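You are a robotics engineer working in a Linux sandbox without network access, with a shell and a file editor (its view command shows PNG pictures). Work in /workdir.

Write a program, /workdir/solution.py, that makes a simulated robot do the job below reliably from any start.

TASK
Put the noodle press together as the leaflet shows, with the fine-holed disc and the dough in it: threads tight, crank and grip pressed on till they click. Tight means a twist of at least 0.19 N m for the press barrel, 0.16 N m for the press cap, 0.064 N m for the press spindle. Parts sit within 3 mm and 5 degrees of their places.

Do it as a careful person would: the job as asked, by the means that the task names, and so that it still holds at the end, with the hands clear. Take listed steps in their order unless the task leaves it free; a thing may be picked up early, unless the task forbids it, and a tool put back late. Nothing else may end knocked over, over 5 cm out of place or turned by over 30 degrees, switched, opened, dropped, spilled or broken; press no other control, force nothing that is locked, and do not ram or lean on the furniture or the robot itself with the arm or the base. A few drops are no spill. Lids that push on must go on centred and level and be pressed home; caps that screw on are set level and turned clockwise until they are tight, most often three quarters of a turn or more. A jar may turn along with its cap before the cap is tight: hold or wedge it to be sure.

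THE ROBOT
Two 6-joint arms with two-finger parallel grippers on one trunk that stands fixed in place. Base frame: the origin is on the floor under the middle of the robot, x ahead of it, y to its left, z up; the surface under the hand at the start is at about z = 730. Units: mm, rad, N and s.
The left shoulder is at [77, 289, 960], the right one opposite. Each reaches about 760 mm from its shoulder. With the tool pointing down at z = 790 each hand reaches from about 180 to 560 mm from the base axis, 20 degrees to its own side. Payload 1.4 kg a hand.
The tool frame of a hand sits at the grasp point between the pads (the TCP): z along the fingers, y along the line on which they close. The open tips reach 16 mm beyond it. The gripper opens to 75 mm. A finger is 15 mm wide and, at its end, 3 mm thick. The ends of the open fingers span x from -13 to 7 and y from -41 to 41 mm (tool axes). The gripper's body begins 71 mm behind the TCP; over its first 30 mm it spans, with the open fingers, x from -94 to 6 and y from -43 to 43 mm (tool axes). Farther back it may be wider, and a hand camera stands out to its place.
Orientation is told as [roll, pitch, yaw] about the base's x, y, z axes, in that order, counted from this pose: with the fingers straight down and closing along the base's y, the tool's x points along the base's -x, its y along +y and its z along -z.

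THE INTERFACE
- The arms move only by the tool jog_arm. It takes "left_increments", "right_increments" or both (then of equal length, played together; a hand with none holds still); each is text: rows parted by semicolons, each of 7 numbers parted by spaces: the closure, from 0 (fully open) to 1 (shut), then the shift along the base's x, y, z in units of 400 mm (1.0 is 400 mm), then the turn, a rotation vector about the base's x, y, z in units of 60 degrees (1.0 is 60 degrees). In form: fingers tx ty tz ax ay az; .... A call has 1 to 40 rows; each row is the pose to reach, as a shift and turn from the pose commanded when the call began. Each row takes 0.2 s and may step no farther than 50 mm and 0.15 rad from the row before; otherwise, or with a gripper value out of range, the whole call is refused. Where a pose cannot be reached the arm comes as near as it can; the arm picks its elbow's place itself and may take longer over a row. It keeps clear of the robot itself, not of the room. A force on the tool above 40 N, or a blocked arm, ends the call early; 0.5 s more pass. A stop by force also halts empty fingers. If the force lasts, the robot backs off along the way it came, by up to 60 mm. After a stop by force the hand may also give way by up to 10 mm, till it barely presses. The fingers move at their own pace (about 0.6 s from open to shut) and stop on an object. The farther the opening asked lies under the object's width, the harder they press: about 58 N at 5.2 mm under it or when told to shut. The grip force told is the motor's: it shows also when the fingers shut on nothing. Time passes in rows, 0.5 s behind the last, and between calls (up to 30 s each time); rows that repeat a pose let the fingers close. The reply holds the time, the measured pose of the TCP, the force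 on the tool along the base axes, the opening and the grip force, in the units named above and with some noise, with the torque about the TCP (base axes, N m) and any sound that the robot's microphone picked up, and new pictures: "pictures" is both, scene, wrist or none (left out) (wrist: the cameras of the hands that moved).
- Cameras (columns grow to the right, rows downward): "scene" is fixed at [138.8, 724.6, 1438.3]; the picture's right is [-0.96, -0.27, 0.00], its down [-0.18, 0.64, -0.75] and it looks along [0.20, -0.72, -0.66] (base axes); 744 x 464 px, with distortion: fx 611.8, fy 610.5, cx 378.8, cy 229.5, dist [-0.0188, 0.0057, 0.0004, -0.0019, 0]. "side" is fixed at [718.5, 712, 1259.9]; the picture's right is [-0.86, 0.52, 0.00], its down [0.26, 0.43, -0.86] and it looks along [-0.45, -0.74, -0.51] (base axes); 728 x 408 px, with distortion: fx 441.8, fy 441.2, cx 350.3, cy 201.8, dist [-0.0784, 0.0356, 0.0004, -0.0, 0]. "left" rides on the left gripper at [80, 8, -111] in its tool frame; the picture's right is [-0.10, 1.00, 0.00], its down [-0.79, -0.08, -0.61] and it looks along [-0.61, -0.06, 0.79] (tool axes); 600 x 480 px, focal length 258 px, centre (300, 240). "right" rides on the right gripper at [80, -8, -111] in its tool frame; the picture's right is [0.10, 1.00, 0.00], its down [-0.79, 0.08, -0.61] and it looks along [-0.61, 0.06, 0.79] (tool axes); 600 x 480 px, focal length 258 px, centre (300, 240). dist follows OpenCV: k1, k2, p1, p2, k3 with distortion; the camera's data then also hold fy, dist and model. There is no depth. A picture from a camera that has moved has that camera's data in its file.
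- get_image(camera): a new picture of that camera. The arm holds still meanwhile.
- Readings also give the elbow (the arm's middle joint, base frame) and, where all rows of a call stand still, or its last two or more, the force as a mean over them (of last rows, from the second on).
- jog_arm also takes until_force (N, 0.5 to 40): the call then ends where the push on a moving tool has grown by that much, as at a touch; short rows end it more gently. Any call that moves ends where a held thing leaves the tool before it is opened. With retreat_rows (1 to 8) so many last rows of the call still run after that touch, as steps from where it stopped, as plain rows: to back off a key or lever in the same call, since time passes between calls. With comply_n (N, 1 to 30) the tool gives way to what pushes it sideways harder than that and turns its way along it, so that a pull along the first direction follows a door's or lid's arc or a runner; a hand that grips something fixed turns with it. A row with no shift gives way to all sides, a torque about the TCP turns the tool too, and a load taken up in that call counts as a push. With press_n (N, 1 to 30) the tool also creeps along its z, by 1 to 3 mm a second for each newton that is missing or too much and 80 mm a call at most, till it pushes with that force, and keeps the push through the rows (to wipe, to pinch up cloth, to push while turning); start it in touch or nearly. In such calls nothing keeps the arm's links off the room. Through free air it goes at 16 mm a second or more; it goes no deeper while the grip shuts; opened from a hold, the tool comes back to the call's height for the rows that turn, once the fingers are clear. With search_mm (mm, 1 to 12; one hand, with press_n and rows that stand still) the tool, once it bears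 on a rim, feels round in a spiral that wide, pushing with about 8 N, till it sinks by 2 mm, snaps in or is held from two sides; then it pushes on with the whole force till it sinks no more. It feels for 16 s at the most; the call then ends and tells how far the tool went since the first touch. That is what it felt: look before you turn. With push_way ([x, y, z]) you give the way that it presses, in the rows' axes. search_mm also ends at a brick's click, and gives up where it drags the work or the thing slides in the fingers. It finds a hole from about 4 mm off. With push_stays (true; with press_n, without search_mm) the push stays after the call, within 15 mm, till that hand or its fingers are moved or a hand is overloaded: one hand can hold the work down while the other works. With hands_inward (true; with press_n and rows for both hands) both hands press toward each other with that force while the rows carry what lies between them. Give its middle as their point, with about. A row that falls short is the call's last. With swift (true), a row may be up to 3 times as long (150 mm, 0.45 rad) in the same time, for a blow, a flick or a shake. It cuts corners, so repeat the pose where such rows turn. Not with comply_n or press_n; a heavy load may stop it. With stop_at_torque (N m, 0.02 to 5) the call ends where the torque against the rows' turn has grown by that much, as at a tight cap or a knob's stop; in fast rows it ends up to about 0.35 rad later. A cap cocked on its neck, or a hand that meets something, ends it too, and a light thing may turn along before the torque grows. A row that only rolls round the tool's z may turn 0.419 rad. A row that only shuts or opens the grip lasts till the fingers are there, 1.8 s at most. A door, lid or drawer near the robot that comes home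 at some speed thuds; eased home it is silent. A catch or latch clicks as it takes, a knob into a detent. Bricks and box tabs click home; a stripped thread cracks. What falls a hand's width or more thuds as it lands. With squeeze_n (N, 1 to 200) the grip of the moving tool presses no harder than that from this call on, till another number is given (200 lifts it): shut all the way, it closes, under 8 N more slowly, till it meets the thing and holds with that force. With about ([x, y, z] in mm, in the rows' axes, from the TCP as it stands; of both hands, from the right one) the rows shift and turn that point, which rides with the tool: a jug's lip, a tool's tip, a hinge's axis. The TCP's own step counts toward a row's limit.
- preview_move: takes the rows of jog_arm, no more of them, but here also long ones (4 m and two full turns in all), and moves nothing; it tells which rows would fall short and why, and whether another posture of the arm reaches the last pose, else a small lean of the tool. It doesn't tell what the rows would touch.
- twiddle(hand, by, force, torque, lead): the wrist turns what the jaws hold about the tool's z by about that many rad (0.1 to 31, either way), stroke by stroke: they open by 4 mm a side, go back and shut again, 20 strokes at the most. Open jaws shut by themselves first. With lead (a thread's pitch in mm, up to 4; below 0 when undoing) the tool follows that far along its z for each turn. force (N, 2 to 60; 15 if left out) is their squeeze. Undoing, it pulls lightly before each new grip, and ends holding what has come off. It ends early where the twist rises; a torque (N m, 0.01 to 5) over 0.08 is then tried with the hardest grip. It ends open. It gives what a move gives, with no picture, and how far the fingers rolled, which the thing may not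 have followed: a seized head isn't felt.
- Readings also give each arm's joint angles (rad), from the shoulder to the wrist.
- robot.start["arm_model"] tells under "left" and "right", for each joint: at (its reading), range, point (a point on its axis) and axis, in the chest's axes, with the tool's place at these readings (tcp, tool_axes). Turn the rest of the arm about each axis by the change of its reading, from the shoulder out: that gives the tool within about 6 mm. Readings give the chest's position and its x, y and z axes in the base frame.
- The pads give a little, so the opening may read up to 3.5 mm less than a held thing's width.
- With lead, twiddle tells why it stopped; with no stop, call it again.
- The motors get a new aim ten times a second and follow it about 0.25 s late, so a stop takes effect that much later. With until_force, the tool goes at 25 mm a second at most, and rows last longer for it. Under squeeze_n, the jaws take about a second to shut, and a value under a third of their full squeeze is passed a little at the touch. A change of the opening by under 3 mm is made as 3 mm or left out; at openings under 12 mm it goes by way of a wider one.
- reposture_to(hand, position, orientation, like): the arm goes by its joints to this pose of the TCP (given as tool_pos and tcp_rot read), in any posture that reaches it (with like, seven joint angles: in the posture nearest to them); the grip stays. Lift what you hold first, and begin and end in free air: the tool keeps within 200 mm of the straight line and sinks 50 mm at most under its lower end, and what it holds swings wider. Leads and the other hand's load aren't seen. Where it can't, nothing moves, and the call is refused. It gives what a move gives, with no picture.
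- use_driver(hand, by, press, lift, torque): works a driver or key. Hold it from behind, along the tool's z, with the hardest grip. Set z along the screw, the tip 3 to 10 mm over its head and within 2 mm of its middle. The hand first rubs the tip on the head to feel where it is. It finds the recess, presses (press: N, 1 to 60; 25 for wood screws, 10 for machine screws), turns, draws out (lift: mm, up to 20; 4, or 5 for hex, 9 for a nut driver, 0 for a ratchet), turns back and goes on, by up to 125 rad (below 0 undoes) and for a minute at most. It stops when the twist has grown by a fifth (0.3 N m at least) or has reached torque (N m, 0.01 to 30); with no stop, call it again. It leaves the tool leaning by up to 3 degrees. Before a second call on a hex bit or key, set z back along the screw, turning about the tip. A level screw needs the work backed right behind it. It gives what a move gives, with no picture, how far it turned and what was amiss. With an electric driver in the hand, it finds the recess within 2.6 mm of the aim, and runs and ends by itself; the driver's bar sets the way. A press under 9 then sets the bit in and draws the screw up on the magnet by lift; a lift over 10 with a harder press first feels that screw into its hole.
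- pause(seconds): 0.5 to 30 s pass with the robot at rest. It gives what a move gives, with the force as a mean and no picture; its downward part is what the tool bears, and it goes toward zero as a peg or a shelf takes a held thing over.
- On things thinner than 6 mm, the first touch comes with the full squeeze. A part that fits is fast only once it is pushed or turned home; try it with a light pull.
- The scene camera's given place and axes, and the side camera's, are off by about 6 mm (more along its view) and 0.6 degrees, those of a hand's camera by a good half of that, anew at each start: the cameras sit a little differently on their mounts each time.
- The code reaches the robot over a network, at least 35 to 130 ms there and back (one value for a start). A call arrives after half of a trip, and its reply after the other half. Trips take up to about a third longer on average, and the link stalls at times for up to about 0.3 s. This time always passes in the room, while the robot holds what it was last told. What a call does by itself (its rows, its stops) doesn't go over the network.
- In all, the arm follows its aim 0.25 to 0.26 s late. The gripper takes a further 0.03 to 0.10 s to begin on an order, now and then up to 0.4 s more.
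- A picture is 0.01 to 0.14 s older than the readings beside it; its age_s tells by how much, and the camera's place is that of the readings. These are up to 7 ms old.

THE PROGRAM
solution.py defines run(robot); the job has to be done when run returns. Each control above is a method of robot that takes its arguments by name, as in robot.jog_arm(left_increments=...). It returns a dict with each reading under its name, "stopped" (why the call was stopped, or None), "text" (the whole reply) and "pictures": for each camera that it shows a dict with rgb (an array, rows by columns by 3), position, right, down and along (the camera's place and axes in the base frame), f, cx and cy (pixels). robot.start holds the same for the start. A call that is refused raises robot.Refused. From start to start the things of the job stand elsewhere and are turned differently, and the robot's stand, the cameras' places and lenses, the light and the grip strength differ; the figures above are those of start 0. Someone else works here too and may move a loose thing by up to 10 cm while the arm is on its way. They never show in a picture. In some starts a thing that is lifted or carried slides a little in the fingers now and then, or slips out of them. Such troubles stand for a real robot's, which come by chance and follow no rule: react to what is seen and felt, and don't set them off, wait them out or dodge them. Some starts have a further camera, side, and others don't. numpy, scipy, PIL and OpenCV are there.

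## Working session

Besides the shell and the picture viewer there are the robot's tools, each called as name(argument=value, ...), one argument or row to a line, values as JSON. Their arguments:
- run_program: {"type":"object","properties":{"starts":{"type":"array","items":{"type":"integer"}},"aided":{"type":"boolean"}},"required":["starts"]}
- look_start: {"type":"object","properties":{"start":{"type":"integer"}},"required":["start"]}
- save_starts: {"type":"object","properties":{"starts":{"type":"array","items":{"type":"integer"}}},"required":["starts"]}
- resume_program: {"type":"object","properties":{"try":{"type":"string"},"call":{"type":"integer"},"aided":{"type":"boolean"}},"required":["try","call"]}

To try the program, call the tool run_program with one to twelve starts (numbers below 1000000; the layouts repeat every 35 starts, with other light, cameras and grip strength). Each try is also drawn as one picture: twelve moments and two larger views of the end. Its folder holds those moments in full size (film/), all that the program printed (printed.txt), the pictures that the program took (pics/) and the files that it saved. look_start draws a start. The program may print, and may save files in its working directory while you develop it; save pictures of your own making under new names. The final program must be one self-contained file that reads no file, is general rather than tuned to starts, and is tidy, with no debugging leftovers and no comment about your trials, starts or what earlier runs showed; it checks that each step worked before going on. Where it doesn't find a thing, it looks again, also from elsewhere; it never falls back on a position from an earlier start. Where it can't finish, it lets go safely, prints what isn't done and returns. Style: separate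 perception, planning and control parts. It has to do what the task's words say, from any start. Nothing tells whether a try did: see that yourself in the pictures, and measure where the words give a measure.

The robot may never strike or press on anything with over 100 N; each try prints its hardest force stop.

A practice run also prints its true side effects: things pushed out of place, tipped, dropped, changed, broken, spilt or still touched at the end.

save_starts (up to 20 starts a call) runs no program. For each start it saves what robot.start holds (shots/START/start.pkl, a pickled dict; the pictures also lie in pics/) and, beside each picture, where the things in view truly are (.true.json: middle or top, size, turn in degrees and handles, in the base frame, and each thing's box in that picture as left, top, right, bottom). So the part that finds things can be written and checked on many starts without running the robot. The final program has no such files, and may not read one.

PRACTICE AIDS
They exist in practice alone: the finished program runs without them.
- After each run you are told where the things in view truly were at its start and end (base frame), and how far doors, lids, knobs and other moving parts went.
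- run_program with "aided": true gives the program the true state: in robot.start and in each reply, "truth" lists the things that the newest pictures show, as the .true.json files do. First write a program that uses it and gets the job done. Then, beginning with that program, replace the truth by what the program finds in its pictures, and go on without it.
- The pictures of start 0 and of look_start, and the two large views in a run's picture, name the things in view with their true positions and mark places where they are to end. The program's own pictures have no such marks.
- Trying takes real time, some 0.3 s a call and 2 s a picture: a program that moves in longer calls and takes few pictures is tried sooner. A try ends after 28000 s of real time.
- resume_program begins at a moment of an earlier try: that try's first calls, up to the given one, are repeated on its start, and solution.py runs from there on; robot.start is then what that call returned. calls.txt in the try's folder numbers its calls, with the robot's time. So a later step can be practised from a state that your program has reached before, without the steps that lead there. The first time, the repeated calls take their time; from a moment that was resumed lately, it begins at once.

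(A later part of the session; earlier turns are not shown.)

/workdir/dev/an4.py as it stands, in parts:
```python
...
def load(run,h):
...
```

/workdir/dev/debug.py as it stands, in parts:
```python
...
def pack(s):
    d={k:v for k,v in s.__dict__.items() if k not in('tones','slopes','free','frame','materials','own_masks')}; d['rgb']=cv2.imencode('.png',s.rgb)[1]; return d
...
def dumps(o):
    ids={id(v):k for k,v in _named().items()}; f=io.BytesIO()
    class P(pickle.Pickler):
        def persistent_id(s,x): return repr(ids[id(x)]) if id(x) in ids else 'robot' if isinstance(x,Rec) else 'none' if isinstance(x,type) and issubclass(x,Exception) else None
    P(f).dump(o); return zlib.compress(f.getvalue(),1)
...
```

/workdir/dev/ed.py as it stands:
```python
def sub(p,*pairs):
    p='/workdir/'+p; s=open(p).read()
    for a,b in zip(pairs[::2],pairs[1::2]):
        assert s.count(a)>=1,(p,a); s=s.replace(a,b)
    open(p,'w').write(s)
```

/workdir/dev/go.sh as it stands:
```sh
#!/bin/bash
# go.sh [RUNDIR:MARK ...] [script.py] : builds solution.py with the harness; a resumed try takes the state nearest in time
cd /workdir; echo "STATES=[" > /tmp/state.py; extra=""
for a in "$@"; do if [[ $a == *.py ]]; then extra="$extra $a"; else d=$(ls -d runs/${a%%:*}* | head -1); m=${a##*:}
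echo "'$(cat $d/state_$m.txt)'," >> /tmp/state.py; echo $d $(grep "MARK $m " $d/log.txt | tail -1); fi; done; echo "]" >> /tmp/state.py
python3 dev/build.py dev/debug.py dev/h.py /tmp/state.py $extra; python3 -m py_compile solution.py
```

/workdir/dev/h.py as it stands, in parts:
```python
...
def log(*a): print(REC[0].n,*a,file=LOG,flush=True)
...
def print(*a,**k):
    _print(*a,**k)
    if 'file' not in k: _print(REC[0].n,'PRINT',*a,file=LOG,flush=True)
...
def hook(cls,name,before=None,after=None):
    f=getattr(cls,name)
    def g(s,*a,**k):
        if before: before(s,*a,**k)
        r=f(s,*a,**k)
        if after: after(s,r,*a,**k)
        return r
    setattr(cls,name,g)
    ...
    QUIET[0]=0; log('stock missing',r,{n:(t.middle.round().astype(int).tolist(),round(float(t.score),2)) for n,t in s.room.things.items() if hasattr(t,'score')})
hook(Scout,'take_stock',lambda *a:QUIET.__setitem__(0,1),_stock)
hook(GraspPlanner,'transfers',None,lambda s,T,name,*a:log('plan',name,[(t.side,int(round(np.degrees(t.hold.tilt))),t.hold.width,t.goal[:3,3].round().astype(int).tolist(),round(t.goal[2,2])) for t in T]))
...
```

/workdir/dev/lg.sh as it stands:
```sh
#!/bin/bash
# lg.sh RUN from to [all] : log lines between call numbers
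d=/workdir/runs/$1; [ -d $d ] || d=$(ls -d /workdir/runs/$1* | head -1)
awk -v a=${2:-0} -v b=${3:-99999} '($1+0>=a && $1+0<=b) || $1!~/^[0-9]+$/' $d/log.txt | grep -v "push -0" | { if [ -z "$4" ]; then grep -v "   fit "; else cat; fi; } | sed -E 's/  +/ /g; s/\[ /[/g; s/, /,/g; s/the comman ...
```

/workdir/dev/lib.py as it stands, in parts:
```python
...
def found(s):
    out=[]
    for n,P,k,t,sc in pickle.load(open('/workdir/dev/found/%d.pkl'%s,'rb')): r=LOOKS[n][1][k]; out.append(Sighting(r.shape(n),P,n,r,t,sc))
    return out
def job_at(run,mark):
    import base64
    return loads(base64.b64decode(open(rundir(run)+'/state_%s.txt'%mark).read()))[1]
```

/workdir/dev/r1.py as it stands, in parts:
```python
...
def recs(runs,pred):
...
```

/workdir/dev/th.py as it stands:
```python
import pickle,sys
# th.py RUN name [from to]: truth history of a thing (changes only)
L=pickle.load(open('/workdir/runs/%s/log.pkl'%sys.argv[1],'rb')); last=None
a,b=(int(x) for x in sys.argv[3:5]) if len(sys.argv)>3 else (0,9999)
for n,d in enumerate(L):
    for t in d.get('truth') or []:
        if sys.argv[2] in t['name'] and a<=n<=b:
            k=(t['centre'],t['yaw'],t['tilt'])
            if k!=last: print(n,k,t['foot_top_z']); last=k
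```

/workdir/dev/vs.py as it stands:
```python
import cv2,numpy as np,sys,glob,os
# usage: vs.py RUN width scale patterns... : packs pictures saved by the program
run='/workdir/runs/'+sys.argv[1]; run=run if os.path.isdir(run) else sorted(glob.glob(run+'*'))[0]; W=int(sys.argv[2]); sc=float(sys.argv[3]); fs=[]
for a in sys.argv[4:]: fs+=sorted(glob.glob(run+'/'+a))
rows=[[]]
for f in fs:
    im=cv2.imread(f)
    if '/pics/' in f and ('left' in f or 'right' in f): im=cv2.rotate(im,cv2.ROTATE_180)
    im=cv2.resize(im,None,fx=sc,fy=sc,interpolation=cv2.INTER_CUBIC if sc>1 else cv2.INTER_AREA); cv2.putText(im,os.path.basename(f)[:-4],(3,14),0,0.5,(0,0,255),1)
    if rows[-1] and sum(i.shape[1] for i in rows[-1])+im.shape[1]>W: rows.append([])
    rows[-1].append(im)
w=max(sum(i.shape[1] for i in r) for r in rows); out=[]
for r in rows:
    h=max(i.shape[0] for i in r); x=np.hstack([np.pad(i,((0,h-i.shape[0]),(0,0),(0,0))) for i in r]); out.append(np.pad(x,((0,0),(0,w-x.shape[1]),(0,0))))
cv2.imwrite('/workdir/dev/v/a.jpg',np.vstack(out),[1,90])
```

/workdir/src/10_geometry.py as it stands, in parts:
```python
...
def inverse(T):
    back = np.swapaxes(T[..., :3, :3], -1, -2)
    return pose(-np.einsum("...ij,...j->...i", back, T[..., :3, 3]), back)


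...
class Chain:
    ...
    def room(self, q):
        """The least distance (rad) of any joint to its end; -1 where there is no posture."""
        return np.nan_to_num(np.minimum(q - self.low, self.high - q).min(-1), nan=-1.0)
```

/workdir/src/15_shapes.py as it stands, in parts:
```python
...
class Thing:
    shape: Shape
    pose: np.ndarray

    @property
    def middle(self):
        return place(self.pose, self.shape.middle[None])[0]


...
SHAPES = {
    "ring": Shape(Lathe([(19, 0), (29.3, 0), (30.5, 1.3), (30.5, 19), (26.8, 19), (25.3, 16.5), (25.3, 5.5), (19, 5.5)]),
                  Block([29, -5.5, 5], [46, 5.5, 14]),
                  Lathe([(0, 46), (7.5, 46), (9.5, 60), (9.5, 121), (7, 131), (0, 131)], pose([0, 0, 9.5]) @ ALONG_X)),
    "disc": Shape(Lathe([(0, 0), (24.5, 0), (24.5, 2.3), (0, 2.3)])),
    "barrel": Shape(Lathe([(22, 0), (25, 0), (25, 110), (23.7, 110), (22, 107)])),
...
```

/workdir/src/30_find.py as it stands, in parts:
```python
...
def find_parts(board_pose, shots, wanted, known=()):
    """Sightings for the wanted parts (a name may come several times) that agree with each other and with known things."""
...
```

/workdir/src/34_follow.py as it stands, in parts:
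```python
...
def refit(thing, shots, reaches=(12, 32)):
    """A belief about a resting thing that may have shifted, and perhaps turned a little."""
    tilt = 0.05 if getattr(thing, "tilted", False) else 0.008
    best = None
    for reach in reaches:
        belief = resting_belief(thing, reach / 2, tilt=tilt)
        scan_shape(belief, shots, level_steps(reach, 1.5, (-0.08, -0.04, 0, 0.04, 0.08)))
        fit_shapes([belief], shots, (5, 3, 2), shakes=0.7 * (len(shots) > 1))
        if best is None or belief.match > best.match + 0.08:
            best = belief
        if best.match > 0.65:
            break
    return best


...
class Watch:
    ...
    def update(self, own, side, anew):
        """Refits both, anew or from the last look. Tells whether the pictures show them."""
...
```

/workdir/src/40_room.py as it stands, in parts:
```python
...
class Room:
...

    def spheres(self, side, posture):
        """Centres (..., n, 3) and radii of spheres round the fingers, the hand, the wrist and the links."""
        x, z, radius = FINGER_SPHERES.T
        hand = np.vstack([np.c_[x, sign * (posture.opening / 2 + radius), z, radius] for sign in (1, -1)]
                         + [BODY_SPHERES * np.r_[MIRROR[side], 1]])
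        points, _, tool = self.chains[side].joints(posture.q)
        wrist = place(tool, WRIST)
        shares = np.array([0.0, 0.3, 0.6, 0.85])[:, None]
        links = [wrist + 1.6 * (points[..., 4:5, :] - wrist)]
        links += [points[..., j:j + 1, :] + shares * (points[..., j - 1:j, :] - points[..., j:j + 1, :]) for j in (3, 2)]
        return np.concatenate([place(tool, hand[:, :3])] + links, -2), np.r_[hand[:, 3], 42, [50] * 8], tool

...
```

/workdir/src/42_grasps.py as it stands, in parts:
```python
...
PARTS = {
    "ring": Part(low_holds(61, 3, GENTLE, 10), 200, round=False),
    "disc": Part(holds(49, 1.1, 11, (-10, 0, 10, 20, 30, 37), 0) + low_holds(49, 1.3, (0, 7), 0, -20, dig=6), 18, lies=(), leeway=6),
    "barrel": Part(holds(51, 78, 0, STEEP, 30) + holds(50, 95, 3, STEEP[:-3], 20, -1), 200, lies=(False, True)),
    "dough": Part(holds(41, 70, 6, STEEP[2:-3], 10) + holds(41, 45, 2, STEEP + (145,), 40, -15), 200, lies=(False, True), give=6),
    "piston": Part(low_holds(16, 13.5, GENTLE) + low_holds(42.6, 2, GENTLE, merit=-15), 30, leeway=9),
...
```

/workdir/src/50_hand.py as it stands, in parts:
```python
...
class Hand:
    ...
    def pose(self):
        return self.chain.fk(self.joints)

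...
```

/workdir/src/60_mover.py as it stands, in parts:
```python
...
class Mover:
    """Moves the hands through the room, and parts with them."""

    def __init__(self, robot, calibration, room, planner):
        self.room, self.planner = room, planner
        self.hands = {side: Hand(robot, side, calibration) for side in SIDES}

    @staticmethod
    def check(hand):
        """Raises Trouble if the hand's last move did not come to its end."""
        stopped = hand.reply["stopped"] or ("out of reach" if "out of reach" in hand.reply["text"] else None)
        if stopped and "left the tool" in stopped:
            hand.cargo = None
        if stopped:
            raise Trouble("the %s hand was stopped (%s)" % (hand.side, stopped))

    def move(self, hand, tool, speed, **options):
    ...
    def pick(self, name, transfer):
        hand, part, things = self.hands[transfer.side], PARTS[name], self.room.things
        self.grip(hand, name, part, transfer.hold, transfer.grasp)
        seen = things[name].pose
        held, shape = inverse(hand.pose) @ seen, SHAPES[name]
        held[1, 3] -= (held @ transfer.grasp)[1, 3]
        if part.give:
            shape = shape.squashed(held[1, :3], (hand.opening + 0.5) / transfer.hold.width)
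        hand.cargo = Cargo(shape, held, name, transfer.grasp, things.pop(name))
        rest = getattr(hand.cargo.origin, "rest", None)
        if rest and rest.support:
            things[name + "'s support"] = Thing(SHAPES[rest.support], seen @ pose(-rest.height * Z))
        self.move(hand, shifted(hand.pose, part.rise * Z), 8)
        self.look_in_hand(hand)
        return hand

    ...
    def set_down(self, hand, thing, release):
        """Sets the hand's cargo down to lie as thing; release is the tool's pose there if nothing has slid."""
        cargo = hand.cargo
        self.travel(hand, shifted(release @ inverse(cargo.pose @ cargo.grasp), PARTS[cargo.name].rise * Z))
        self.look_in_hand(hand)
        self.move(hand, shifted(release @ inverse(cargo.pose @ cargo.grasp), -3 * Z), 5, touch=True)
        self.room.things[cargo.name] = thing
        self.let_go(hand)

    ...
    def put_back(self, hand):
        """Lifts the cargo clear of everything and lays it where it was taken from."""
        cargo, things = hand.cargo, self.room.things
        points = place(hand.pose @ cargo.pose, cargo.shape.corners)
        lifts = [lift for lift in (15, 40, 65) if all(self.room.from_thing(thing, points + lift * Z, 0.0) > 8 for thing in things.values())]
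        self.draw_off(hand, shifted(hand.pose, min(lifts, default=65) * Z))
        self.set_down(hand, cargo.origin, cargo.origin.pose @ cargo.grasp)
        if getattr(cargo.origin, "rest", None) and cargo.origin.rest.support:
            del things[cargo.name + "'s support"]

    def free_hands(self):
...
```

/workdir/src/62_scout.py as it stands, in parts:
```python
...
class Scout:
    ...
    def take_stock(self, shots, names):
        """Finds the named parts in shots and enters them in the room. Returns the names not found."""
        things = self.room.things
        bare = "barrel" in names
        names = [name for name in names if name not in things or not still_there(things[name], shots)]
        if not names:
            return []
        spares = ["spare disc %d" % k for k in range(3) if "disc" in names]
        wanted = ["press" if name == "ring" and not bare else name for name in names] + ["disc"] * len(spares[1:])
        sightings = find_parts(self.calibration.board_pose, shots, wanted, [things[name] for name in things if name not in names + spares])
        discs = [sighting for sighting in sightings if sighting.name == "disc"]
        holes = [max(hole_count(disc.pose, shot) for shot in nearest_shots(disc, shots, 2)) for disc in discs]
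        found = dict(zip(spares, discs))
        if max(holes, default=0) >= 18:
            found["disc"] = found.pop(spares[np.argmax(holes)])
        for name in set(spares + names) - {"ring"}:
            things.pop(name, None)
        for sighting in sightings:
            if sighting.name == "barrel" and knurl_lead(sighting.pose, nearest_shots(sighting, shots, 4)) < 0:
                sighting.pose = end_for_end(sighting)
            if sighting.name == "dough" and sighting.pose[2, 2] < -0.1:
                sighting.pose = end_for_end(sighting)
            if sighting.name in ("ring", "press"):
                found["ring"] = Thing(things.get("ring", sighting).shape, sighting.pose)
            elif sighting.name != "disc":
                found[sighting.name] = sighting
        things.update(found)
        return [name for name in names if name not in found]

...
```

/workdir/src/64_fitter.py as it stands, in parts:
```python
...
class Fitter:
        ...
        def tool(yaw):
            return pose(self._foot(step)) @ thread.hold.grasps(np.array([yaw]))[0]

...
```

resume_program(
  try="027_start0",
  call=341,
  aided=true,
)

```text
start 0: the program ran to its end; ended at 1132 s after 239 calls; force stops 0; side effects: none; picture: runs/028_start0/film.png
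truly, at the start (base frame, mm): fine-holed disc middle [279.0, 185.0, 753.0], turned -90.0 degrees; dough roll middle [495.0, 226.0, 783.0], turned -161.0 degrees; press piston middle [384.0, 268.0, 754.0], turned 86.0 degrees; press barrel middle [290.0, 0.0, 767.0], turned 54.0 degrees; press cap middle [209.0, -92.0, 757.0], turned 25.0 degrees; press spindle middle [459.0, -360.0, 801.0], turned -90.0 degrees; press crank middle [349.0, -365.0, 764.0], turned -90.0 degrees; wooden crank grip middle [472.0, -31.0, 753.0], turned 129.0 degrees; star disc middle [279.0, 100.0, 753.0], turned -90.0 degrees; blue parts board middle [369.0, -70.0, 753.0], turned -90.0 degrees; press ring middle [409.0, -40.0, 751.0], turned -90.0 degrees; ribbon disc middle [279.0, 270.0, 753.0], turned -90.0 degrees; noodle press leaflet middle [701.0, 155.0, 863.0], turned -88.0 degrees
truly, at the end (base frame, mm): fine-holed disc middle [301.0, -196.0, 747.0], turned -166.0 degrees; dough roll middle [303.0, -195.0, 789.0], turned 151.0 degrees; press piston middle [302.0, -197.0, 842.0], turned 47.0 degrees; press barrel middle [302.0, -196.0, 804.0], turned -149.0 degrees; press cap middle [302.0, -196.0, 864.0], turned 147.0 degrees; press spindle middle [302.0, -196.0, 916.0], turned -56.0 degrees; press crank middle [350.0, -360.0, 764.0], turned -90.0 degrees; wooden crank grip middle [472.0, -31.0, 753.0], turned 129.0 degrees; ribbon disc middle [279.0, 270.0, 753.0], turned -90.0 degrees; press ring middle [326.0, -152.0, 751.0], turned -118.0 degrees; star disc middle [279.0, 100.0, 753.0], turned -90.0 degrees; blue parts board middle [369.0, -70.0, 753.0], turned -90.0 degrees
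Trouble with the crank: the right hand was stopped (stopped in row 4 (right hand): the held thing left the tool; the commanded pose is now the measured one).
Trouble with the crank: no hand can bring the crank to its place.
Trouble with the crank: no hand can bring the crank to its place.
Trouble with the crank: no hand can bring the crank to its place.
```

```bash
cd /workdir; W=210 dev/lg.sh 028_start0 362 600 | grep -v "^[0-9]*    fit" | cut -c1-200 | awk 'NR<8 || NR>16'
```

```text
362 off [-0.2 1. 3. ] [0.2 0.4 -27.4] F [1.5 1.5 0.7] spindle [300,-196,943] y-55 t1 [883,1002]; cap [302,-196,864] y147 t0 [849,879]
365 off [0.1 -0.1 2.3] [-0.1 -0.3 -27.6] F [1.9 1.5 -0.3] spindle [300,-196,942] y-56 t0 [882,1002]; cap [302,-196,864] y147 t0 [849,879]
365 MARK spindle_over t 697 wall 673
368 off [1.2 -1.2 -8. ] [-0.2 -0.3 -27.6] F [2.3 0.6 3.2] spindle [302,-196,932] y-56 t0 [873,992]; cap [302,-196,864] y147 t0 [849,879]
368 enter True right pos [297.1 -197.6 979.8] F [2.3 0.6 3.2] T [-0.07 0.24 -0.04] w 20.6 gf 57.6
369 MARK spindle_in t 706 wall 687
372 MARK spindle_on t 712 wall 690
408 swing -3.9 right pos [296.4 -198.4 964.9] F [4.5 0.8 1. ] T [-0.14 0.16 0.02] w 21.2 gf 16.0
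411 press [297.1 -197.2 743.8] 118.6 spindle [302,-196,920] y-93 t0 [860,979]; ring [325,-152,751] y-118 t0 [742,761]
414 swing -3.9 right pos [296.4 -195.8 963. ] F [1.7 -0.4 -0.6] T [-0.02 0.01 0.07] w 21.6 gf 12.0
417 press [296.2 -196.3 743.9] 116.1 spindle [302,-196,917] y44 t0 [858,977]; ring [326,-152,751] y-118 t0 [742,761]
420 swing -3.9 right pos [299.6 -195.6 958.4] F [-0.9 0.9 0.9] T [-0.03 -0.05 -0.08] w 21.6 gf 11.2 ['stopped in row 11 (right hand): the torque grew by the amount asked; ']
421 swing -0.5 right pos [299.2 -197.6 958.5] F [1.1 0. 0.5] T [0.01 0.02 0.12] w 21.4 gf 11.2
424 press [296.5 -197. 744. ] 114.7 spindle [302,-196,916] y-56 t0 [857,976]; ring [326,-152,751] y-118 t0 [742,761]
427 swing -3.9 right pos [295.4 -195.8 959.8] F [-0.8 -1.8 0.2] T [0.18 -0.16 -0.08] w 21.2 gf 16.8 ['stopped in row 3 (right hand): the torque grew by the amount asked; ']
428 swing -0.5 right pos [295.5 -196.2 959.6] F [-2.6 -0.1 -1.4] T [-0.1 0.01 0.23] w 21.2 gf 16.7
438 inspect spindle (array([-0.1,0.1,1.3]),array([0.2,0.1,-25.8]),'yaw 34.9') spindle [302,-196,916] y-56 t0 [857,976]; ring [326,-152,751] y-118 t0 [742,761]
438 MARK crank t 873 wall 941
438 plan crank [('right',10,19,[294,-199,968],1)]
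445 PRINT Trouble with the crank: the right hand was stopped (stopped in row 4 (right hand): the held thing left the tool; ).
492 stock missing {'spare disc 1': ([276,270,747],1.65),'spare disc 2': ([275,99,749],1.57),'grip': ([468,-34,754],1.71),'crank': ([353,-367,757],0.85)}
492 plan crank
492 plan crank
492 PRINT Trouble with the crank: no hand can bring the crank to its place.
536 stock missing {'spare disc 1': ([276,270,747],1.65),'spare disc 2': ([275,99,749],1.57),'grip': ([467,-34,755],1.71),'crank': ([332,-368,754],0.79)}
536 plan crank
536 plan crank
536 PRINT Trouble with the crank: no hand can bring the crank to its place.
580 stock missing {'spare disc 1': ([276,270,747],1.65),'spare disc 2': ([275,99,749],1.57),'grip': ([467,-35,754],1.71),'crank': ([352,-365,757],0.76)}
580 plan crank
580 plan crank
580 PRINT Trouble with the crank: no hand can bring the crank to its place.
580 ENOUGH
580 END wall 1154
```

View /workdir/runs/028_start0/film.png

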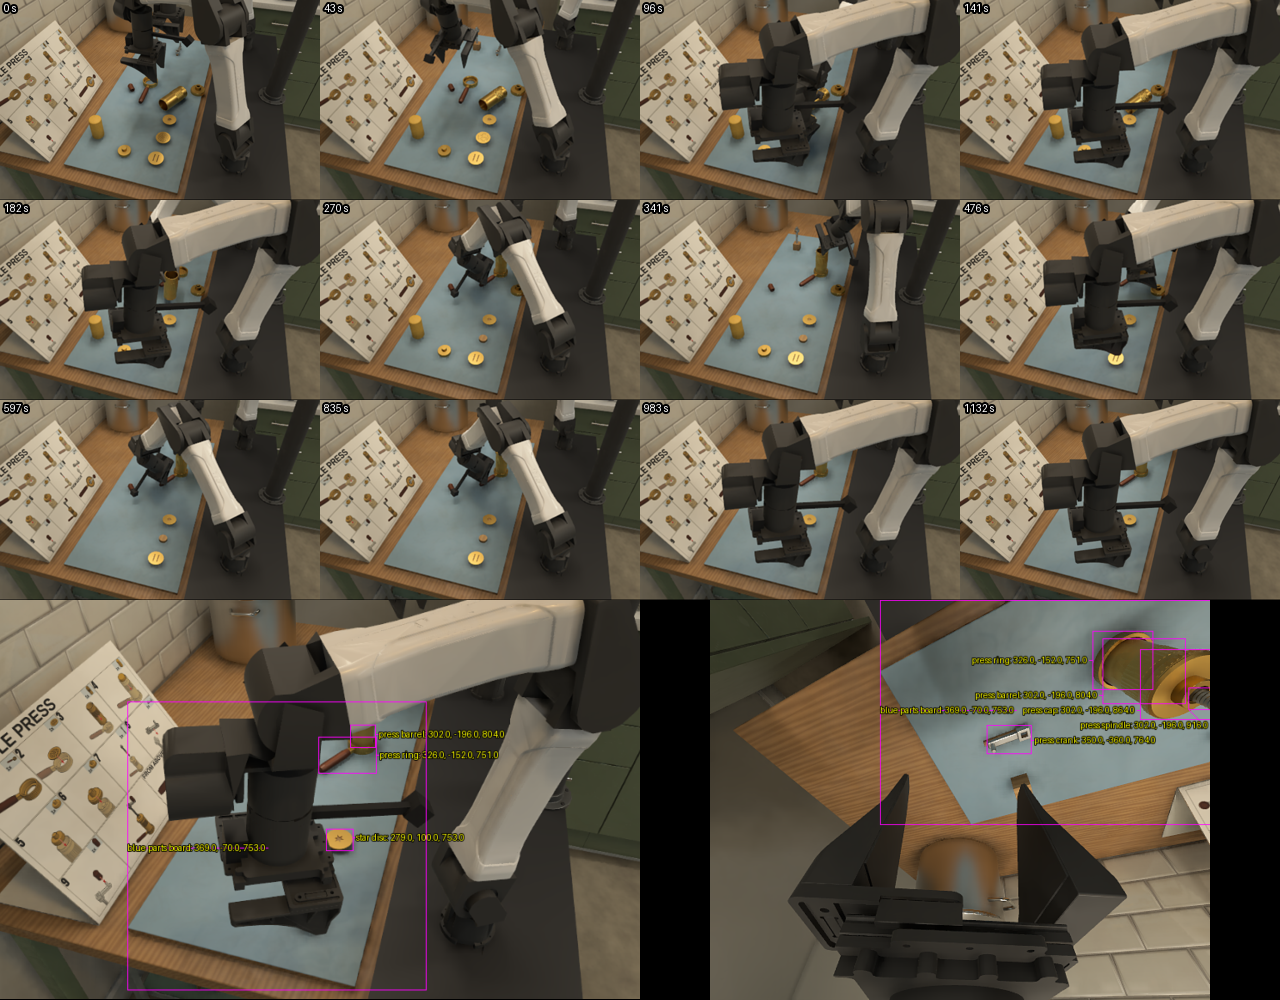

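```bash
cd /workdir; ls runs/028_start0 | grep -v "^v[34][0-3]\|^v3" | tr '\n' ' '; ls runs/028_start0/film; W=250 dev/lg.sh 028_start0 438 447 all; grep -A14 -- "^--- 44[45] " runs/028_start0/texts.txt | grep -v "^left" | cut -c1-200
```

```text
calls.txt film film.png fits.pkl log.pkl log.txt pics printed.txt solution.py state_crank.txt state_spindle.txt state_spindle_in.txt state_spindle_on.txt state_spindle_over.txt texts.txt v441_crank.jpg 00_0s.png
01_43s.png
02_96s.png
03_141s.png
04_182s.png
05_270s.png
06_341s.png
07_476s.png
08_597s.png
09_835s.png
10_983s.png
11_1132s.png
438 fit ring [-2.8 1.1 1.2] [0.4 0.1 -0.6] m 0.85 s 0.86
438 fit ring [0.3 0.8 0.6] [0.4 -0.2 -0.4] m 0.79 s 0.55
438 fit spindle [0.2 -0.1 0.6] [0.1 0.1 -25.7] m 0.77 s 0.86
438 fit ring [0.2 0. -0.7] [-0.1 -0.1 0.1] m 0.88 s 0.80
438 inspect spindle (array([-0.1,0.1,1.3]),array([0.2,0.1,-25.8]),'yaw 34.9') spindle [302,-196,916] y-56 t0 [857,976]; ring [326,-152,751] y-118 t0 [742,761]
438 MARK crank t 873 wall 941
438 plan crank [('right',10,19,[294,-199,968],1)]
441 fit crank [1.7 1.3 -0.4] [0.2 -0. 0.6] m 0.71 s 1.00
445 PRINT Trouble with the crank: the right hand was stopped (stopped in row 4 (right hand): the held thing left the tool; ).
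--- 444 jog_arm {'right_increments': '6 rows, last 1.000000 0.000000 0.000000 0.000000 0.000000 0.000000 0.000000', 'pictures': 'none', 'squeeze_n': 200}
t: 888.7
right_tool_pos: [348.4, -340.5, 767.4]
right_tcp_rot: [-0.03, -0.197, 1.547]
right_ft_force: [0.0, -0.9, 2.0]
right_mean force: [0.05, -0.21, 1.8]
--
--- 445 jog_arm {'right_increments': '4 rows, last 1.000000 0.018173 -0.001826 0.105849 -0.002429 -0.024174 -0.000000', 'pictures': 'none'}
t: 890.3
right_tool_pos: [350.2, -340.1, 799.6]
right_tcp_rot: [-0.035, -0.195, 1.55]
right_ft_force: [-0.1, -1.0, -2.1]
right_wrist_torque: [0.01, -0.03, -0.02]
right_grip_width: 0.0
```

```bash
cd /workdir; python3 dev/th.py 028_start0 crank 438 500 2>/dev/null | head -8; python3 - <<'EOF'
import pickle
L=pickle.load(open('runs/028_start0/log.pkl','rb'))
for i,d in enumerate(L):
    if 440<=i+341<=447: print(i+341,d['call'],d['t'],d['right_tool_pos'],d['right_grip_width'],d['right_gripper_force'],d['right_ft_force'])
EOF
ls runs/028_start0/pics | sed -n '18,30p' | tr '\n' ' '; sed -n 1,62p src/30_find.py; python3 dev/vs.py 028_start0 1600 1.5 'v441*' 
```

```text
440 jog_arm 884.2 [346.8, -349.5, 813.3] 35.0 0.1 [0.0, -0.5, 1.3]
404_right.png 405_left.json 405_left.png 407_right.json 407_right.png 408_left.json 408_left.png 410_right.json 410_right.png 411_left.json 411_left.png 418_left.json 418_left.png # =============================================================================
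# Perception: finding the parts
# =============================================================================

YELLOW, RED, PLAIN = np.eye(3)
UPRIGHT, UPSIDE_DOWN, ON_SIDE, ON_FLANK = np.eye(3), turn(np.pi * X), turn(np.pi / 2 * Y), turn(np.pi / 2 * X)


@dataclass
class Rest:
    """A way for a part to lie: its axes, how many headings differ, how unusual it is, and what it lies on."""

    axes: np.ndarray
    headings: int = 1
    oddity: float = 0.0
    support: str = None
    height: float = 0.0

    def shape(self, name):
        return SHAPES[name].joined(SHAPES[self.support], pose(-self.height * Z)) if self.support else SHAPES[name]

    def poses(self, shape):
        """The shape's poses with its middle over the origin."""
        axes = turn(np.linspace(0, 2 * np.pi, self.headings, endpoint=False)[:, None] * Z) @ self.axes
        lowest = (shape.corners @ self.axes.T)[:, 2].min()
        return pose(-(axes @ shape.middle) * [1, 1, 0] - lowest * Z, axes)


# The colours of each part, and its ways to lie.
LOOKS = {
    "ring": (YELLOW + RED, [Rest(UPRIGHT, 36)]),
    "press": (YELLOW + RED, [Rest(UPRIGHT, 36)]),
    "barrel": (YELLOW, [Rest(ON_SIDE, 24), Rest(UPRIGHT)]),
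    "dough": (YELLOW, [Rest(UPRIGHT), Rest(ON_SIDE, 24)]),
    "cap": (YELLOW, [Rest(UPRIGHT), Rest(UPSIDE_DOWN, oddity=0.1)]),
    "piston": (YELLOW, [Rest(UPRIGHT), Rest(UPSIDE_DOWN, oddity=0.1)]),
    "disc": (YELLOW, [Rest(UPRIGHT, support="post", height=10), Rest(UPRIGHT, oddity=0.1)]),
    "grip": (RED, [Rest(ON_SIDE, 24), Rest(UPRIGHT, oddity=0.1)]),
    "spindle": (PLAIN, [Rest(UPRIGHT, 24, support="block"), Rest(ON_SIDE, 36, 0.15)]),
    "crank": (PLAIN, [Rest(UPRIGHT, 36, support="bar", height=8), Rest(UPRIGHT, 36, 0.15), Rest(ON_FLANK, 36, 0.15), Rest(ON_FLANK.T, 36, 0.15)]),
}


@dataclass
class Sighting(Thing):
    """A place where a part may be."""

    name: str
    rest: Rest
    tilted: bool
    score: float

    def overlaps(self, other):
        points = place(inverse(other.pose) @ self.pose, self.shape.probes[0])
        return np.linalg.norm(self.middle - other.middle) < 18 or np.mean(other.shape.distance(points) < 0) > 0.04


def floor_height(local, spread=0.0):
    """The height of the board or the table under points; both in the board's frame."""
    return np.where(np.all(np.abs(local[..., :2]) < BOARD_HALF + np.asarray(spread)[..., None], -1), 0.0, TABLE_TOP - BOARD_TOP)

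Traceback (most recent call last):
  File "<stdin>", line 4, in <module>
KeyError: 't'
```

View /workdir/dev/v/a.jpg

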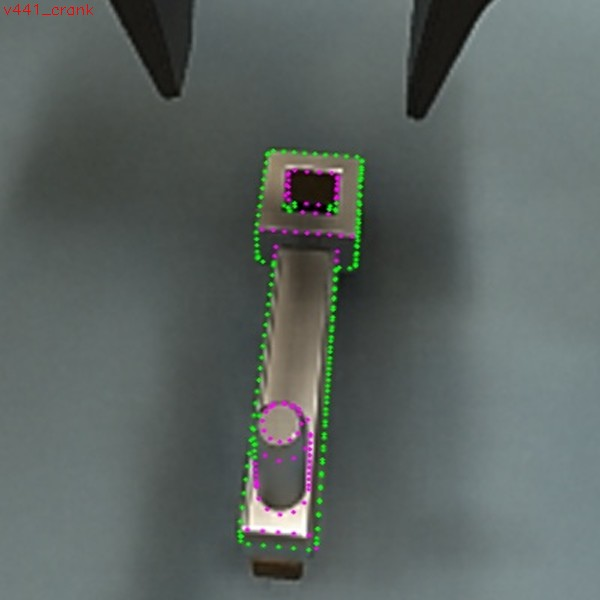

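```bash
cd /workdir; python3 - <<'EOF'
import pickle
L=pickle.load(open('runs/028_start0/log.pkl','rb'))
for i,d in enumerate(L):
    if 440<=i+341<=447 and 't' in d: print(i+341,d['call'],d['t'],d['right_tool_pos'],d['right_grip_width'],d['right_gripper_force'],d['right_ft_force'],d['right_tcp_rot'],[ (t['centre'],t['tilt'],t['foot_top_z']) for t in d.get('truth') or [] if t['name']=='press crank'])
EOF
grep -A22 -- "^--- 445 " runs/028_start0/texts.txt | grep -v "^left\|^right_\|^chest" | cut -c1-250; cd dev; cat > t1.py <<'EOF'
from r1 import *
for d in recs(['028_start0'],lambda d:d['label']=='crank'):
    b=d['bs'][0]; s=d['shots'][0]; print(b.pose[:3,3],b.doubt,s.tool[:3,3],d['truth']['press crank'])
j=job_at('028_start0','crank'); print(j.room.things['crank'].pose, j.room.calibration.board)
EOF
python3 t1.py
```

```text
440 jog_arm 884.2 [346.8, -349.5, 813.3] 35.0 0.1 [0.0, -0.5, 1.3] [-0.024, -0.206, 1.537] [([349.0, -366.0, 764.0], 0, [750.0, 778.0])]
442 jog_arm 885.4 [349.5, -345.1, 789.9] 35.0 0.2 [-0.4, -1.0, 1.5] [-0.021, -0.197, 1.545] [([349.0, -366.0, 764.0], 0, [750.0, 778.0])]
443 jog_arm 886.8 [349.3, -340.6, 767.9] 35.0 0.1 [0.9, -0.6, 0.9] [-0.032, -0.196, 1.552] [([349.0, -366.0, 764.0], 0, [750.0, 778.0])]
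444 jog_arm 888.7 [348.4, -340.5, 767.4] 17.8 57.6 [0.0, -0.9, 2.0] [-0.03, -0.197, 1.547] [([349.0, -366.0, 764.0], 0, [750.0, 778.0])]
445 jog_arm 890.3 [350.2, -340.1, 799.6] 0.0 44.6 [-0.1, -1.0, -2.1] [-0.035, -0.195, 1.55] [([350.0, -360.0, 764.0], 0, [750.0, 778.0])]
446 jog_arm 891.4 [350.5, -340.3, 799.2] 0.0 44.3 [0.1, 0.3, 0.3] [-0.035, -0.195, 1.55] [([350.0, -360.0, 764.0], 0, [750.0, 778.0])]
447 jog_arm 892.6 [350.5, -340.3, 799.2] 0.0 44.1 [-0.9, -0.8, 0.2] [-0.035, -0.195, 1.55] [([350.0, -360.0, 764.0], 0, [750.0, 778.0])]
--- 445 jog_arm {'right_increments': '4 rows, last 1.000000 0.018173 -0.001826 0.105849 -0.002429 -0.024174 -0.000000', 'pictures': 'none'}
t: 890.3
right joints allow a turn about the tool's z of: [3.84, -0.349]
stopped in row 4 (right hand): the held thing left the tool; the commanded pose is now the measured one
wall 0.5
[ 342.82 -342.27  749.45] [0.11 0.53 0.89 0.01 0.01 0.  ] [ 340.37 -352.92  813.51] {'name': 'press crank', 'centre': [349.0, -366.0, 764.0], 'size': [69.0, 19.0, 28.0], 'yaw': -90.0, 'tilt': 0, 'foot_top_z': [750.0, 778.0]}
[[  -0.01    1.      0.01  341.34]
 [  -1.     -0.01   -0.   -343.61]
 [  -0.     -0.01    1.    749.81]
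 [   0.      0.      0.      1.  ]] [363.73 -73.8   -0.01]
```

```bash
cd /workdir; sed -n 62,200p src/30_find.py
```

```text
class Volume:
    """The space over the workplace, carved by pictures: how surely each cell holds something of each colour."""

    CELL = 3.5
    LOW, HIGH = np.array([-250.0, -490.0, -14.0]), np.array([330.0, 490.0, 130.0])

    def __init__(self, board_pose, shots):
        self.board_pose = board_pose
        self.random = np.random.default_rng(0)
        lines = [np.arange(a, b, self.CELL, dtype=np.float32) for a, b in zip(self.LOW, self.HIGH)]
        self.cells = np.stack(np.meshgrid(*lines, indexing="ij"), -1)
        points = self.cells.reshape(-1, 3)
        votes, weights = np.zeros((len(points), 4), np.float32), np.zeros((len(points), 2), np.float32)
        live = np.arange(len(points))
        for shot in shots:
            camera = (inverse(board_pose) @ shot.camera).astype(np.float32)
            pixels = shot.project(points[live], camera)
            seen = shot.sees(pixels) & ((points[live] - camera[:3, 3]) @ camera[:3, 2] > 40)
            index, rays = live[seen], points[live[seen]] - camera[:3, 3]
            yellow, red, table, board = sample(shot.materials, pixels[seen]).T
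            over_board = floor_height(camera[:3, 3] + rays * camera[2, 3] / np.maximum(-rays[:, 2:], 1e-3), -4.0) == 0
            empty = np.where(over_board, board, np.maximum(board, table))
            plain = (1 - yellow) * (1 - red) * (1 - empty)
            weight = 300 / np.maximum(np.linalg.norm(rays, axis=1), 200)
            votes[index] += weight[:, None] * np.c_[yellow, red, plain * over_board, empty]
            weights[index] += weight[:, None] * np.c_[np.ones(len(index)), np.where(over_board, 1, 1 - plain)]
            live = live[votes[live, 3] < 2.5]
        shares = votes[:, :3] / (weights[:, [0, 0, 1]] + 0.1)
        solid = ramp(votes[:, 3] / (weights[:, 0] + 0.1), 0.4, 0.05)
        self.filled = (ramp(shares, 0.25, 0.7) * solid[:, None]).reshape(self.cells.shape).astype(np.float32)

    def clear(self, thing, margin=5.0):
        """Empties the cells that a known thing accounts for."""
        shape, where = thing.shape, inverse(self.board_pose) @ thing.pose
        near = np.argwhere(self.filled.any(-1))
        points = place(inverse(where), self.cells[tuple(near.T)])
        planes = ConvexHull(shape.corners).equations
        inside = ((points @ planes[:, :3].T + planes[:, 3]).max(1) < margin) & (shape.distance(points) < margin + 22)
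        self.filled[tuple(near[inside].T)] = 0

    def _scores(self, grid, shape, poses, order):
        inner, shell = (ndimage.map_coordinates(grid, np.moveaxis((place(poses, points) - self.LOW) / self.CELL, -1, 0), order=order).mean(-1)
                        for points in shape.probes)
        return inner - 0.8 * shell

    def _refine(self, grid, shape, where, free):
        """Climbs from a pose to the best one near it: on its level, or else free to tilt and rise."""
        spread = np.array([4, 4, 4, 0.2, 0.2, 0.15] if free else [3, 3, 0, 0, 0, 0.08])
        for scale in np.geomspace(1.0, 0.15, 14 if free else 6):
            steps = np.vstack([np.zeros(6), self.random.normal(0, scale * spread, (80, 6))])
            middle = place(where, shape.middle[None])[0]
            poses = pose(middle + steps[:, :3], turn(steps[:, 3:])) @ pose(-middle) @ where
            corners = place(poses, shape.corners)
            sunk = (floor_height(corners, -3.0) - corners[..., 2]).max(-1)
            scores = self._scores(grid, shape, poses, 1) - 0.02 * free * np.maximum(np.abs(sunk) - 1.5, 0)
            where = poses[scores.argmax()]
        return scores.max(), where

    def sightings(self, name, count, fallen):
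        """The likeliest ways for a part to lie at each of count places; one that has fallen may lean on anything."""
        colour, rests = LOOKS[name]
        grid = np.minimum(self.filled @ colour.astype(np.float32), 1)
        spots = self.cells[::2, ::2, 0][ndimage.maximum_filter(grid[:, :, :14].max(2), 3)[::2, ::2] > 0.5]
        spots[:, 2] = floor_height(spots)
        shapes = [rest.shape(name) for rest in rests]
        origins = [rest.poses(shape) for rest, shape in zip(rests, shapes)]
        scores = [np.array([self._scores(grid, shape, shifted(origin, spots), 0) for origin in poses])
                  for shape, poses in zip(shapes, origins)]
        best = np.max([each.max(0) - rest.oddity for each, rest in zip(scores, rests)], 0)
        out = []
        for _ in range(count):
            if best.max(initial=0) < 0.15:
                break
            near = np.linalg.norm(spots - spots[best.argmax()], axis=1) < max(SHAPES[name].radius, 30)
            best[near] = 0
            for rest, shape, poses, each in zip(rests, shapes, origins, scores):
                k, spot = np.unravel_index(np.where(near, each, -1).argmax(), each.shape)
                overhangs = np.any(np.abs(spots[spot, :2]) > BOARD_HALF - 0.4 * shape.radius)
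                for tilted in (False, True) if (overhangs or fallen) and not rest.support else (False,):
                    score, where = self._refine(grid, shape, shifted(poses[k], spots[spot]), tilted)
                    out.append(Sighting(shape, self.board_pose @ where, name, rest, tilted, score - rest.oddity - 0.07 * tilted))
        return out


def resting_belief(thing, shift=8.0, spin=0.15, tilt=0.008):
    """A belief about a thing that rests on something, which is the less level the greater tilt is."""
    return Belief(thing.shape, thing.pose, [shift, shift, max(1.5, 25 * tilt), tilt, tilt, spin], pose(thing.middle))


def nearest_shots(thing, shots, count):
    """The nearest shots that show a thing."""
    def distance(shot):
        ahead = (thing.middle - shot.camera[:3, 3]) @ shot.camera[:3, 2] > 40
        share = shot.sees(shot.project(place(thing.pose, thing.shape.corners))).mean()
        return np.linalg.norm(thing.middle - shot.camera[:3, 3]) / share ** 2 if ahead and share > 0.5 else np.inf

    return sorted((shot for shot in shots if distance(shot) < np.inf), key=distance)[:count]


def end_for_end(thing):
    """The pose of a long part that lies the other way round."""
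    long_axis = thing.pose[:3, np.ptp(thing.shape.corners, axis=0).argmax()]
    across = np.cross(long_axis, np.cross(Z, long_axis)) if abs(long_axis[2]) < 0.99 else X
    return turned(thing.pose, np.pi * unit(across), thing.middle)


def confirm(sighting, shots):
    """Lays a sighting on the edges in the shots, and adds to its score how well they agree."""
    shots = nearest_shots(sighting, shots, 4)
    options = [sighting.pose] + [end_for_end(sighting)] * (sighting.name == "crank" or sighting.rest.axes is ON_SIDE and sighting.name in ("grip", "spindle"))
    beliefs = [resting_belief(Thing(sighting.shape, where), 3, 0.1, 0.2 if sighting.tilted else 0.008) for where in options]
    for belief in beliefs:
        fit_shapes([belief], shots, (5, 2.5), shakes=0.7)
    best = max(beliefs, key=lambda belief: belief.match)
    sighting.pose, sighting.score = best.pose, sighting.score + best.match


def find_parts(board_pose, shots, wanted, known=()):
    """Sightings for the wanted parts (a name may come several times) that agree with each other and with known things."""
    volume, wanted, chosen = Volume(board_pose, shots), list(wanted), []
    for thing in known:
        volume.clear(thing)
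    for least in (1.3, 1.0, 0.75):
        candidates = []
        for name in dict.fromkeys(wanted):
            found = volume.sightings(name, 2 + wanted.count(name), bool(known))
            top = max([sighting.score for sighting in found], default=0)
            candidates += [sighting for sighting in found if sighting.score > top - 0.25]
        for sighting in candidates:
            confirm(sighting, shots)
        for sighting in sorted(candidates, key=lambda sighting: -sighting.score):
            if sighting.name in wanted and sighting.score > least and not any(sighting.overlaps(other) for other in chosen):
                wanted.remove(sighting.name)
                chosen.append(sighting)
                volume.clear(sighting)
    return chosen
```

```bash
cd /workdir/dev; sed -n 26,40p ../src/40_room.py; sed -n 119,130p ../src/40_room.py; cat > e1.py <<'EOF'
from ed import sub
sub('src/40_room.py','''    def spheres(self, side, posture):''','''    def take(self, name):
        """Takes a part off the list of things, and returns it; what it lay on stays."""
        thing = self.things.pop(name)
        if thing.support:
            self.things[name + "'s support"] = thing.support
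        return thing

    def put(self, name, thing):
        """Enters a part in the list of things; what it lies on counts as a piece of it."""
        self.things[name] = thing
        if thing.support:
            self.things.pop(name + "'s support", None)

    def spheres(self, side, posture):''')
sub('src/15_shapes.py','''    pose: np.ndarray

    @property
    def middle''','''    pose: np.ndarray
    support = None
    tilted = False

    @property
    def middle''')
sub('src/30_find.py','''    tilted: bool
    score: float

''','''    tilted: bool = False
    score: float = 0.0

    @property
    def support(self):
        return self.rest.support and Thing(SHAPES[self.rest.support], self.pose @ pose(-self.rest.height * Z))

''')
sub('src/34_follow.py','getattr(thing, "tilted", False)','thing.tilted')
sub('src/60_mover.py','''    @staticmethod
    def check(hand):''','''    def check(self, hand):''','''        if stopped and "left the tool" in stopped:
            hand.cargo = None
''','''        if stopped and "left the tool" in stopped and hand.cargo:
            self.room.put(hand.cargo.name, hand.cargo.origin)
            hand.cargo = None
''','''things.pop(name))
        rest = getattr(hand.cargo.origin, "rest", None)
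        if rest and rest.support:
            things[name + "'s support"] = Thing(SHAPES[rest.support], seen @ pose(-rest.height * Z))
''','''self.room.take(name))
''','''        self.room.things[cargo.name] = thing
''','''        self.room.put(cargo.name, thing)
''','''        if getattr(cargo.origin, "rest", None) and cargo.origin.rest.support:
            del things[cargo.name + "'s support"]
''','','''        hand, part, things = self.hands[transfer.side], PARTS[name], self.room.things
''','''        hand, part = self.hands[transfer.side], PARTS[name]
''','''        seen = things[name].pose
        held, shape = inverse(hand.pose) @ seen, SHAPES[name]
''','''        held, shape = inverse(hand.pose) @ self.room.things[name].pose, SHAPES[name]
''')
sub('src/62_scout.py','''        sightings = find_parts(self.calibration.board_pose, shots, wanted, [things[name] for name in things if name not in names + spares])
''','''        known = [things[name] for name in things if name.removesuffix("'s support") not in names + spares]
        sightings = find_parts(self.calibration.board_pose, shots, wanted, known)
''','''        for name in set(spares + names) - {"ring"}:
            things.pop(name, None)
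''','''        for name in things.keys() & set(spares + names) - {"ring"}:
            self.room.take(name) if name in names else things.pop(name)
''','''        things.update(found)
''','''        for name, thing in found.items():
            self.room.put(name, thing)
''')
sub('dev/h.py',"hook(Scout,'take_stock',lambda *a:QUIET.__setitem__(0,1),_stock)","""def _pre_stock(s,shots,names):
    QUIET[0]=1
    if REC[0].n>60: open('stock%d.pkl'%REC[0].n,'wb').write(dumps(([pack(x) for x in shots],names,s.room.things,s.calibration.board_pose,dict(REC[0].truth))))
hook(Scout,'take_stock',_pre_stock,_stock)""")
EOF
python3 e1.py; cd ..; dev/go.sh 028_start0:crank
```

```text
class Room:
    """What stands where, and how much room that leaves an arm.

    All clearances are reckoned so that TIGHT is just enough to grasp by, and WIDE enough to travel by.
    """

    TIGHT, WIDE = 5.0, 24.0
    JOINT_ROOM = 0.07

    def __init__(self, calibration):
        self.calibration, self.chains = calibration, calibration.chains
        self.things = {}
        self.postures = {}
        self.random = np.random.default_rng(0)

    def grounded(self, thing):
        """The thing's pose, raised if it is thought to lie below the board's or the table's top."""
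        points = place(thing.pose, thing.shape.corners)
        return shifted(thing.pose, max(0.0, (self.floor(points, -5.0) - points[:, 2]).max()) * Z)

    def footing(self, thing, skip=()):
        """How far a thing that is set down lies from the others and from the board's borders."""
        points = place(thing.pose, thing.shape.corners)
        inside = BOARD_HALF - np.abs(place(inverse(self.calibration.board_pose), points)[:, :2])
        return min([inside.min() + 20] + [float(self.from_thing(other, points, 0.0))
                                          for name, other in self.things.items() if name not in skip])

runs/028_start0 438 MARK crank t 873 wall 941
```

resume_program(
  try="028_start0",
  call=438,
  aided=true,
)

```text
start 0: the program ran to its end; ended at 1353 s after 266 calls; force stops 1, the hardest at 40 N; side effects: pr grip is still touched; picture: runs/029_start0/film.png
truly, at the start (base frame, mm): fine-holed disc middle [279.0, 185.0, 753.0], turned -90.0 degrees; dough roll middle [495.0, 226.0, 783.0], turned -161.0 degrees; press piston middle [384.0, 268.0, 754.0], turned 86.0 degrees; press barrel middle [290.0, 0.0, 767.0], turned 54.0 degrees; press cap middle [209.0, -92.0, 757.0], turned 25.0 degrees; press spindle middle [459.0, -360.0, 801.0], turned -90.0 degrees; press crank middle [349.0, -365.0, 764.0], turned -90.0 degrees; wooden crank grip middle [472.0, -31.0, 753.0], turned 129.0 degrees; star disc middle [279.0, 100.0, 753.0], turned -90.0 degrees; blue parts board middle [369.0, -70.0, 753.0], turned -90.0 degrees; press ring middle [409.0, -40.0, 751.0], turned -90.0 degrees; ribbon disc middle [279.0, 270.0, 753.0], turned -90.0 degrees; noodle press leaflet middle [701.0, 155.0, 863.0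], turned -88.0 degrees
truly, at the end (base frame, mm): press barrel middle [302.0, -196.0, 804.0], turned -149.0 degrees; press cap middle [302.0, -196.0, 864.0], turned 147.0 degrees; press spindle middle [302.0, -196.0, 916.0], turned -56.0 degrees; press crank middle [281.0, -210.0, 978.0], turned -146.0 degrees; wooden crank grip middle [259.0, -226.0, 1031.0], turned -150.0 degrees; press ring middle [326.0, -152.0, 751.0], turned -118.0 degrees; blue parts board middle [369.0, -70.0, 753.0], turned -90.0 degrees; star disc middle [279.0, 100.0, 753.0], turned -90.0 degrees
Trouble with the grip: the grip or the press is not to be seen.
Trouble with the grip: the grip or the press is not to be seen.
Trouble with the grip: the grip or the press is not to be seen.
Trouble with the grip: the grip or the press is not to be seen.
```

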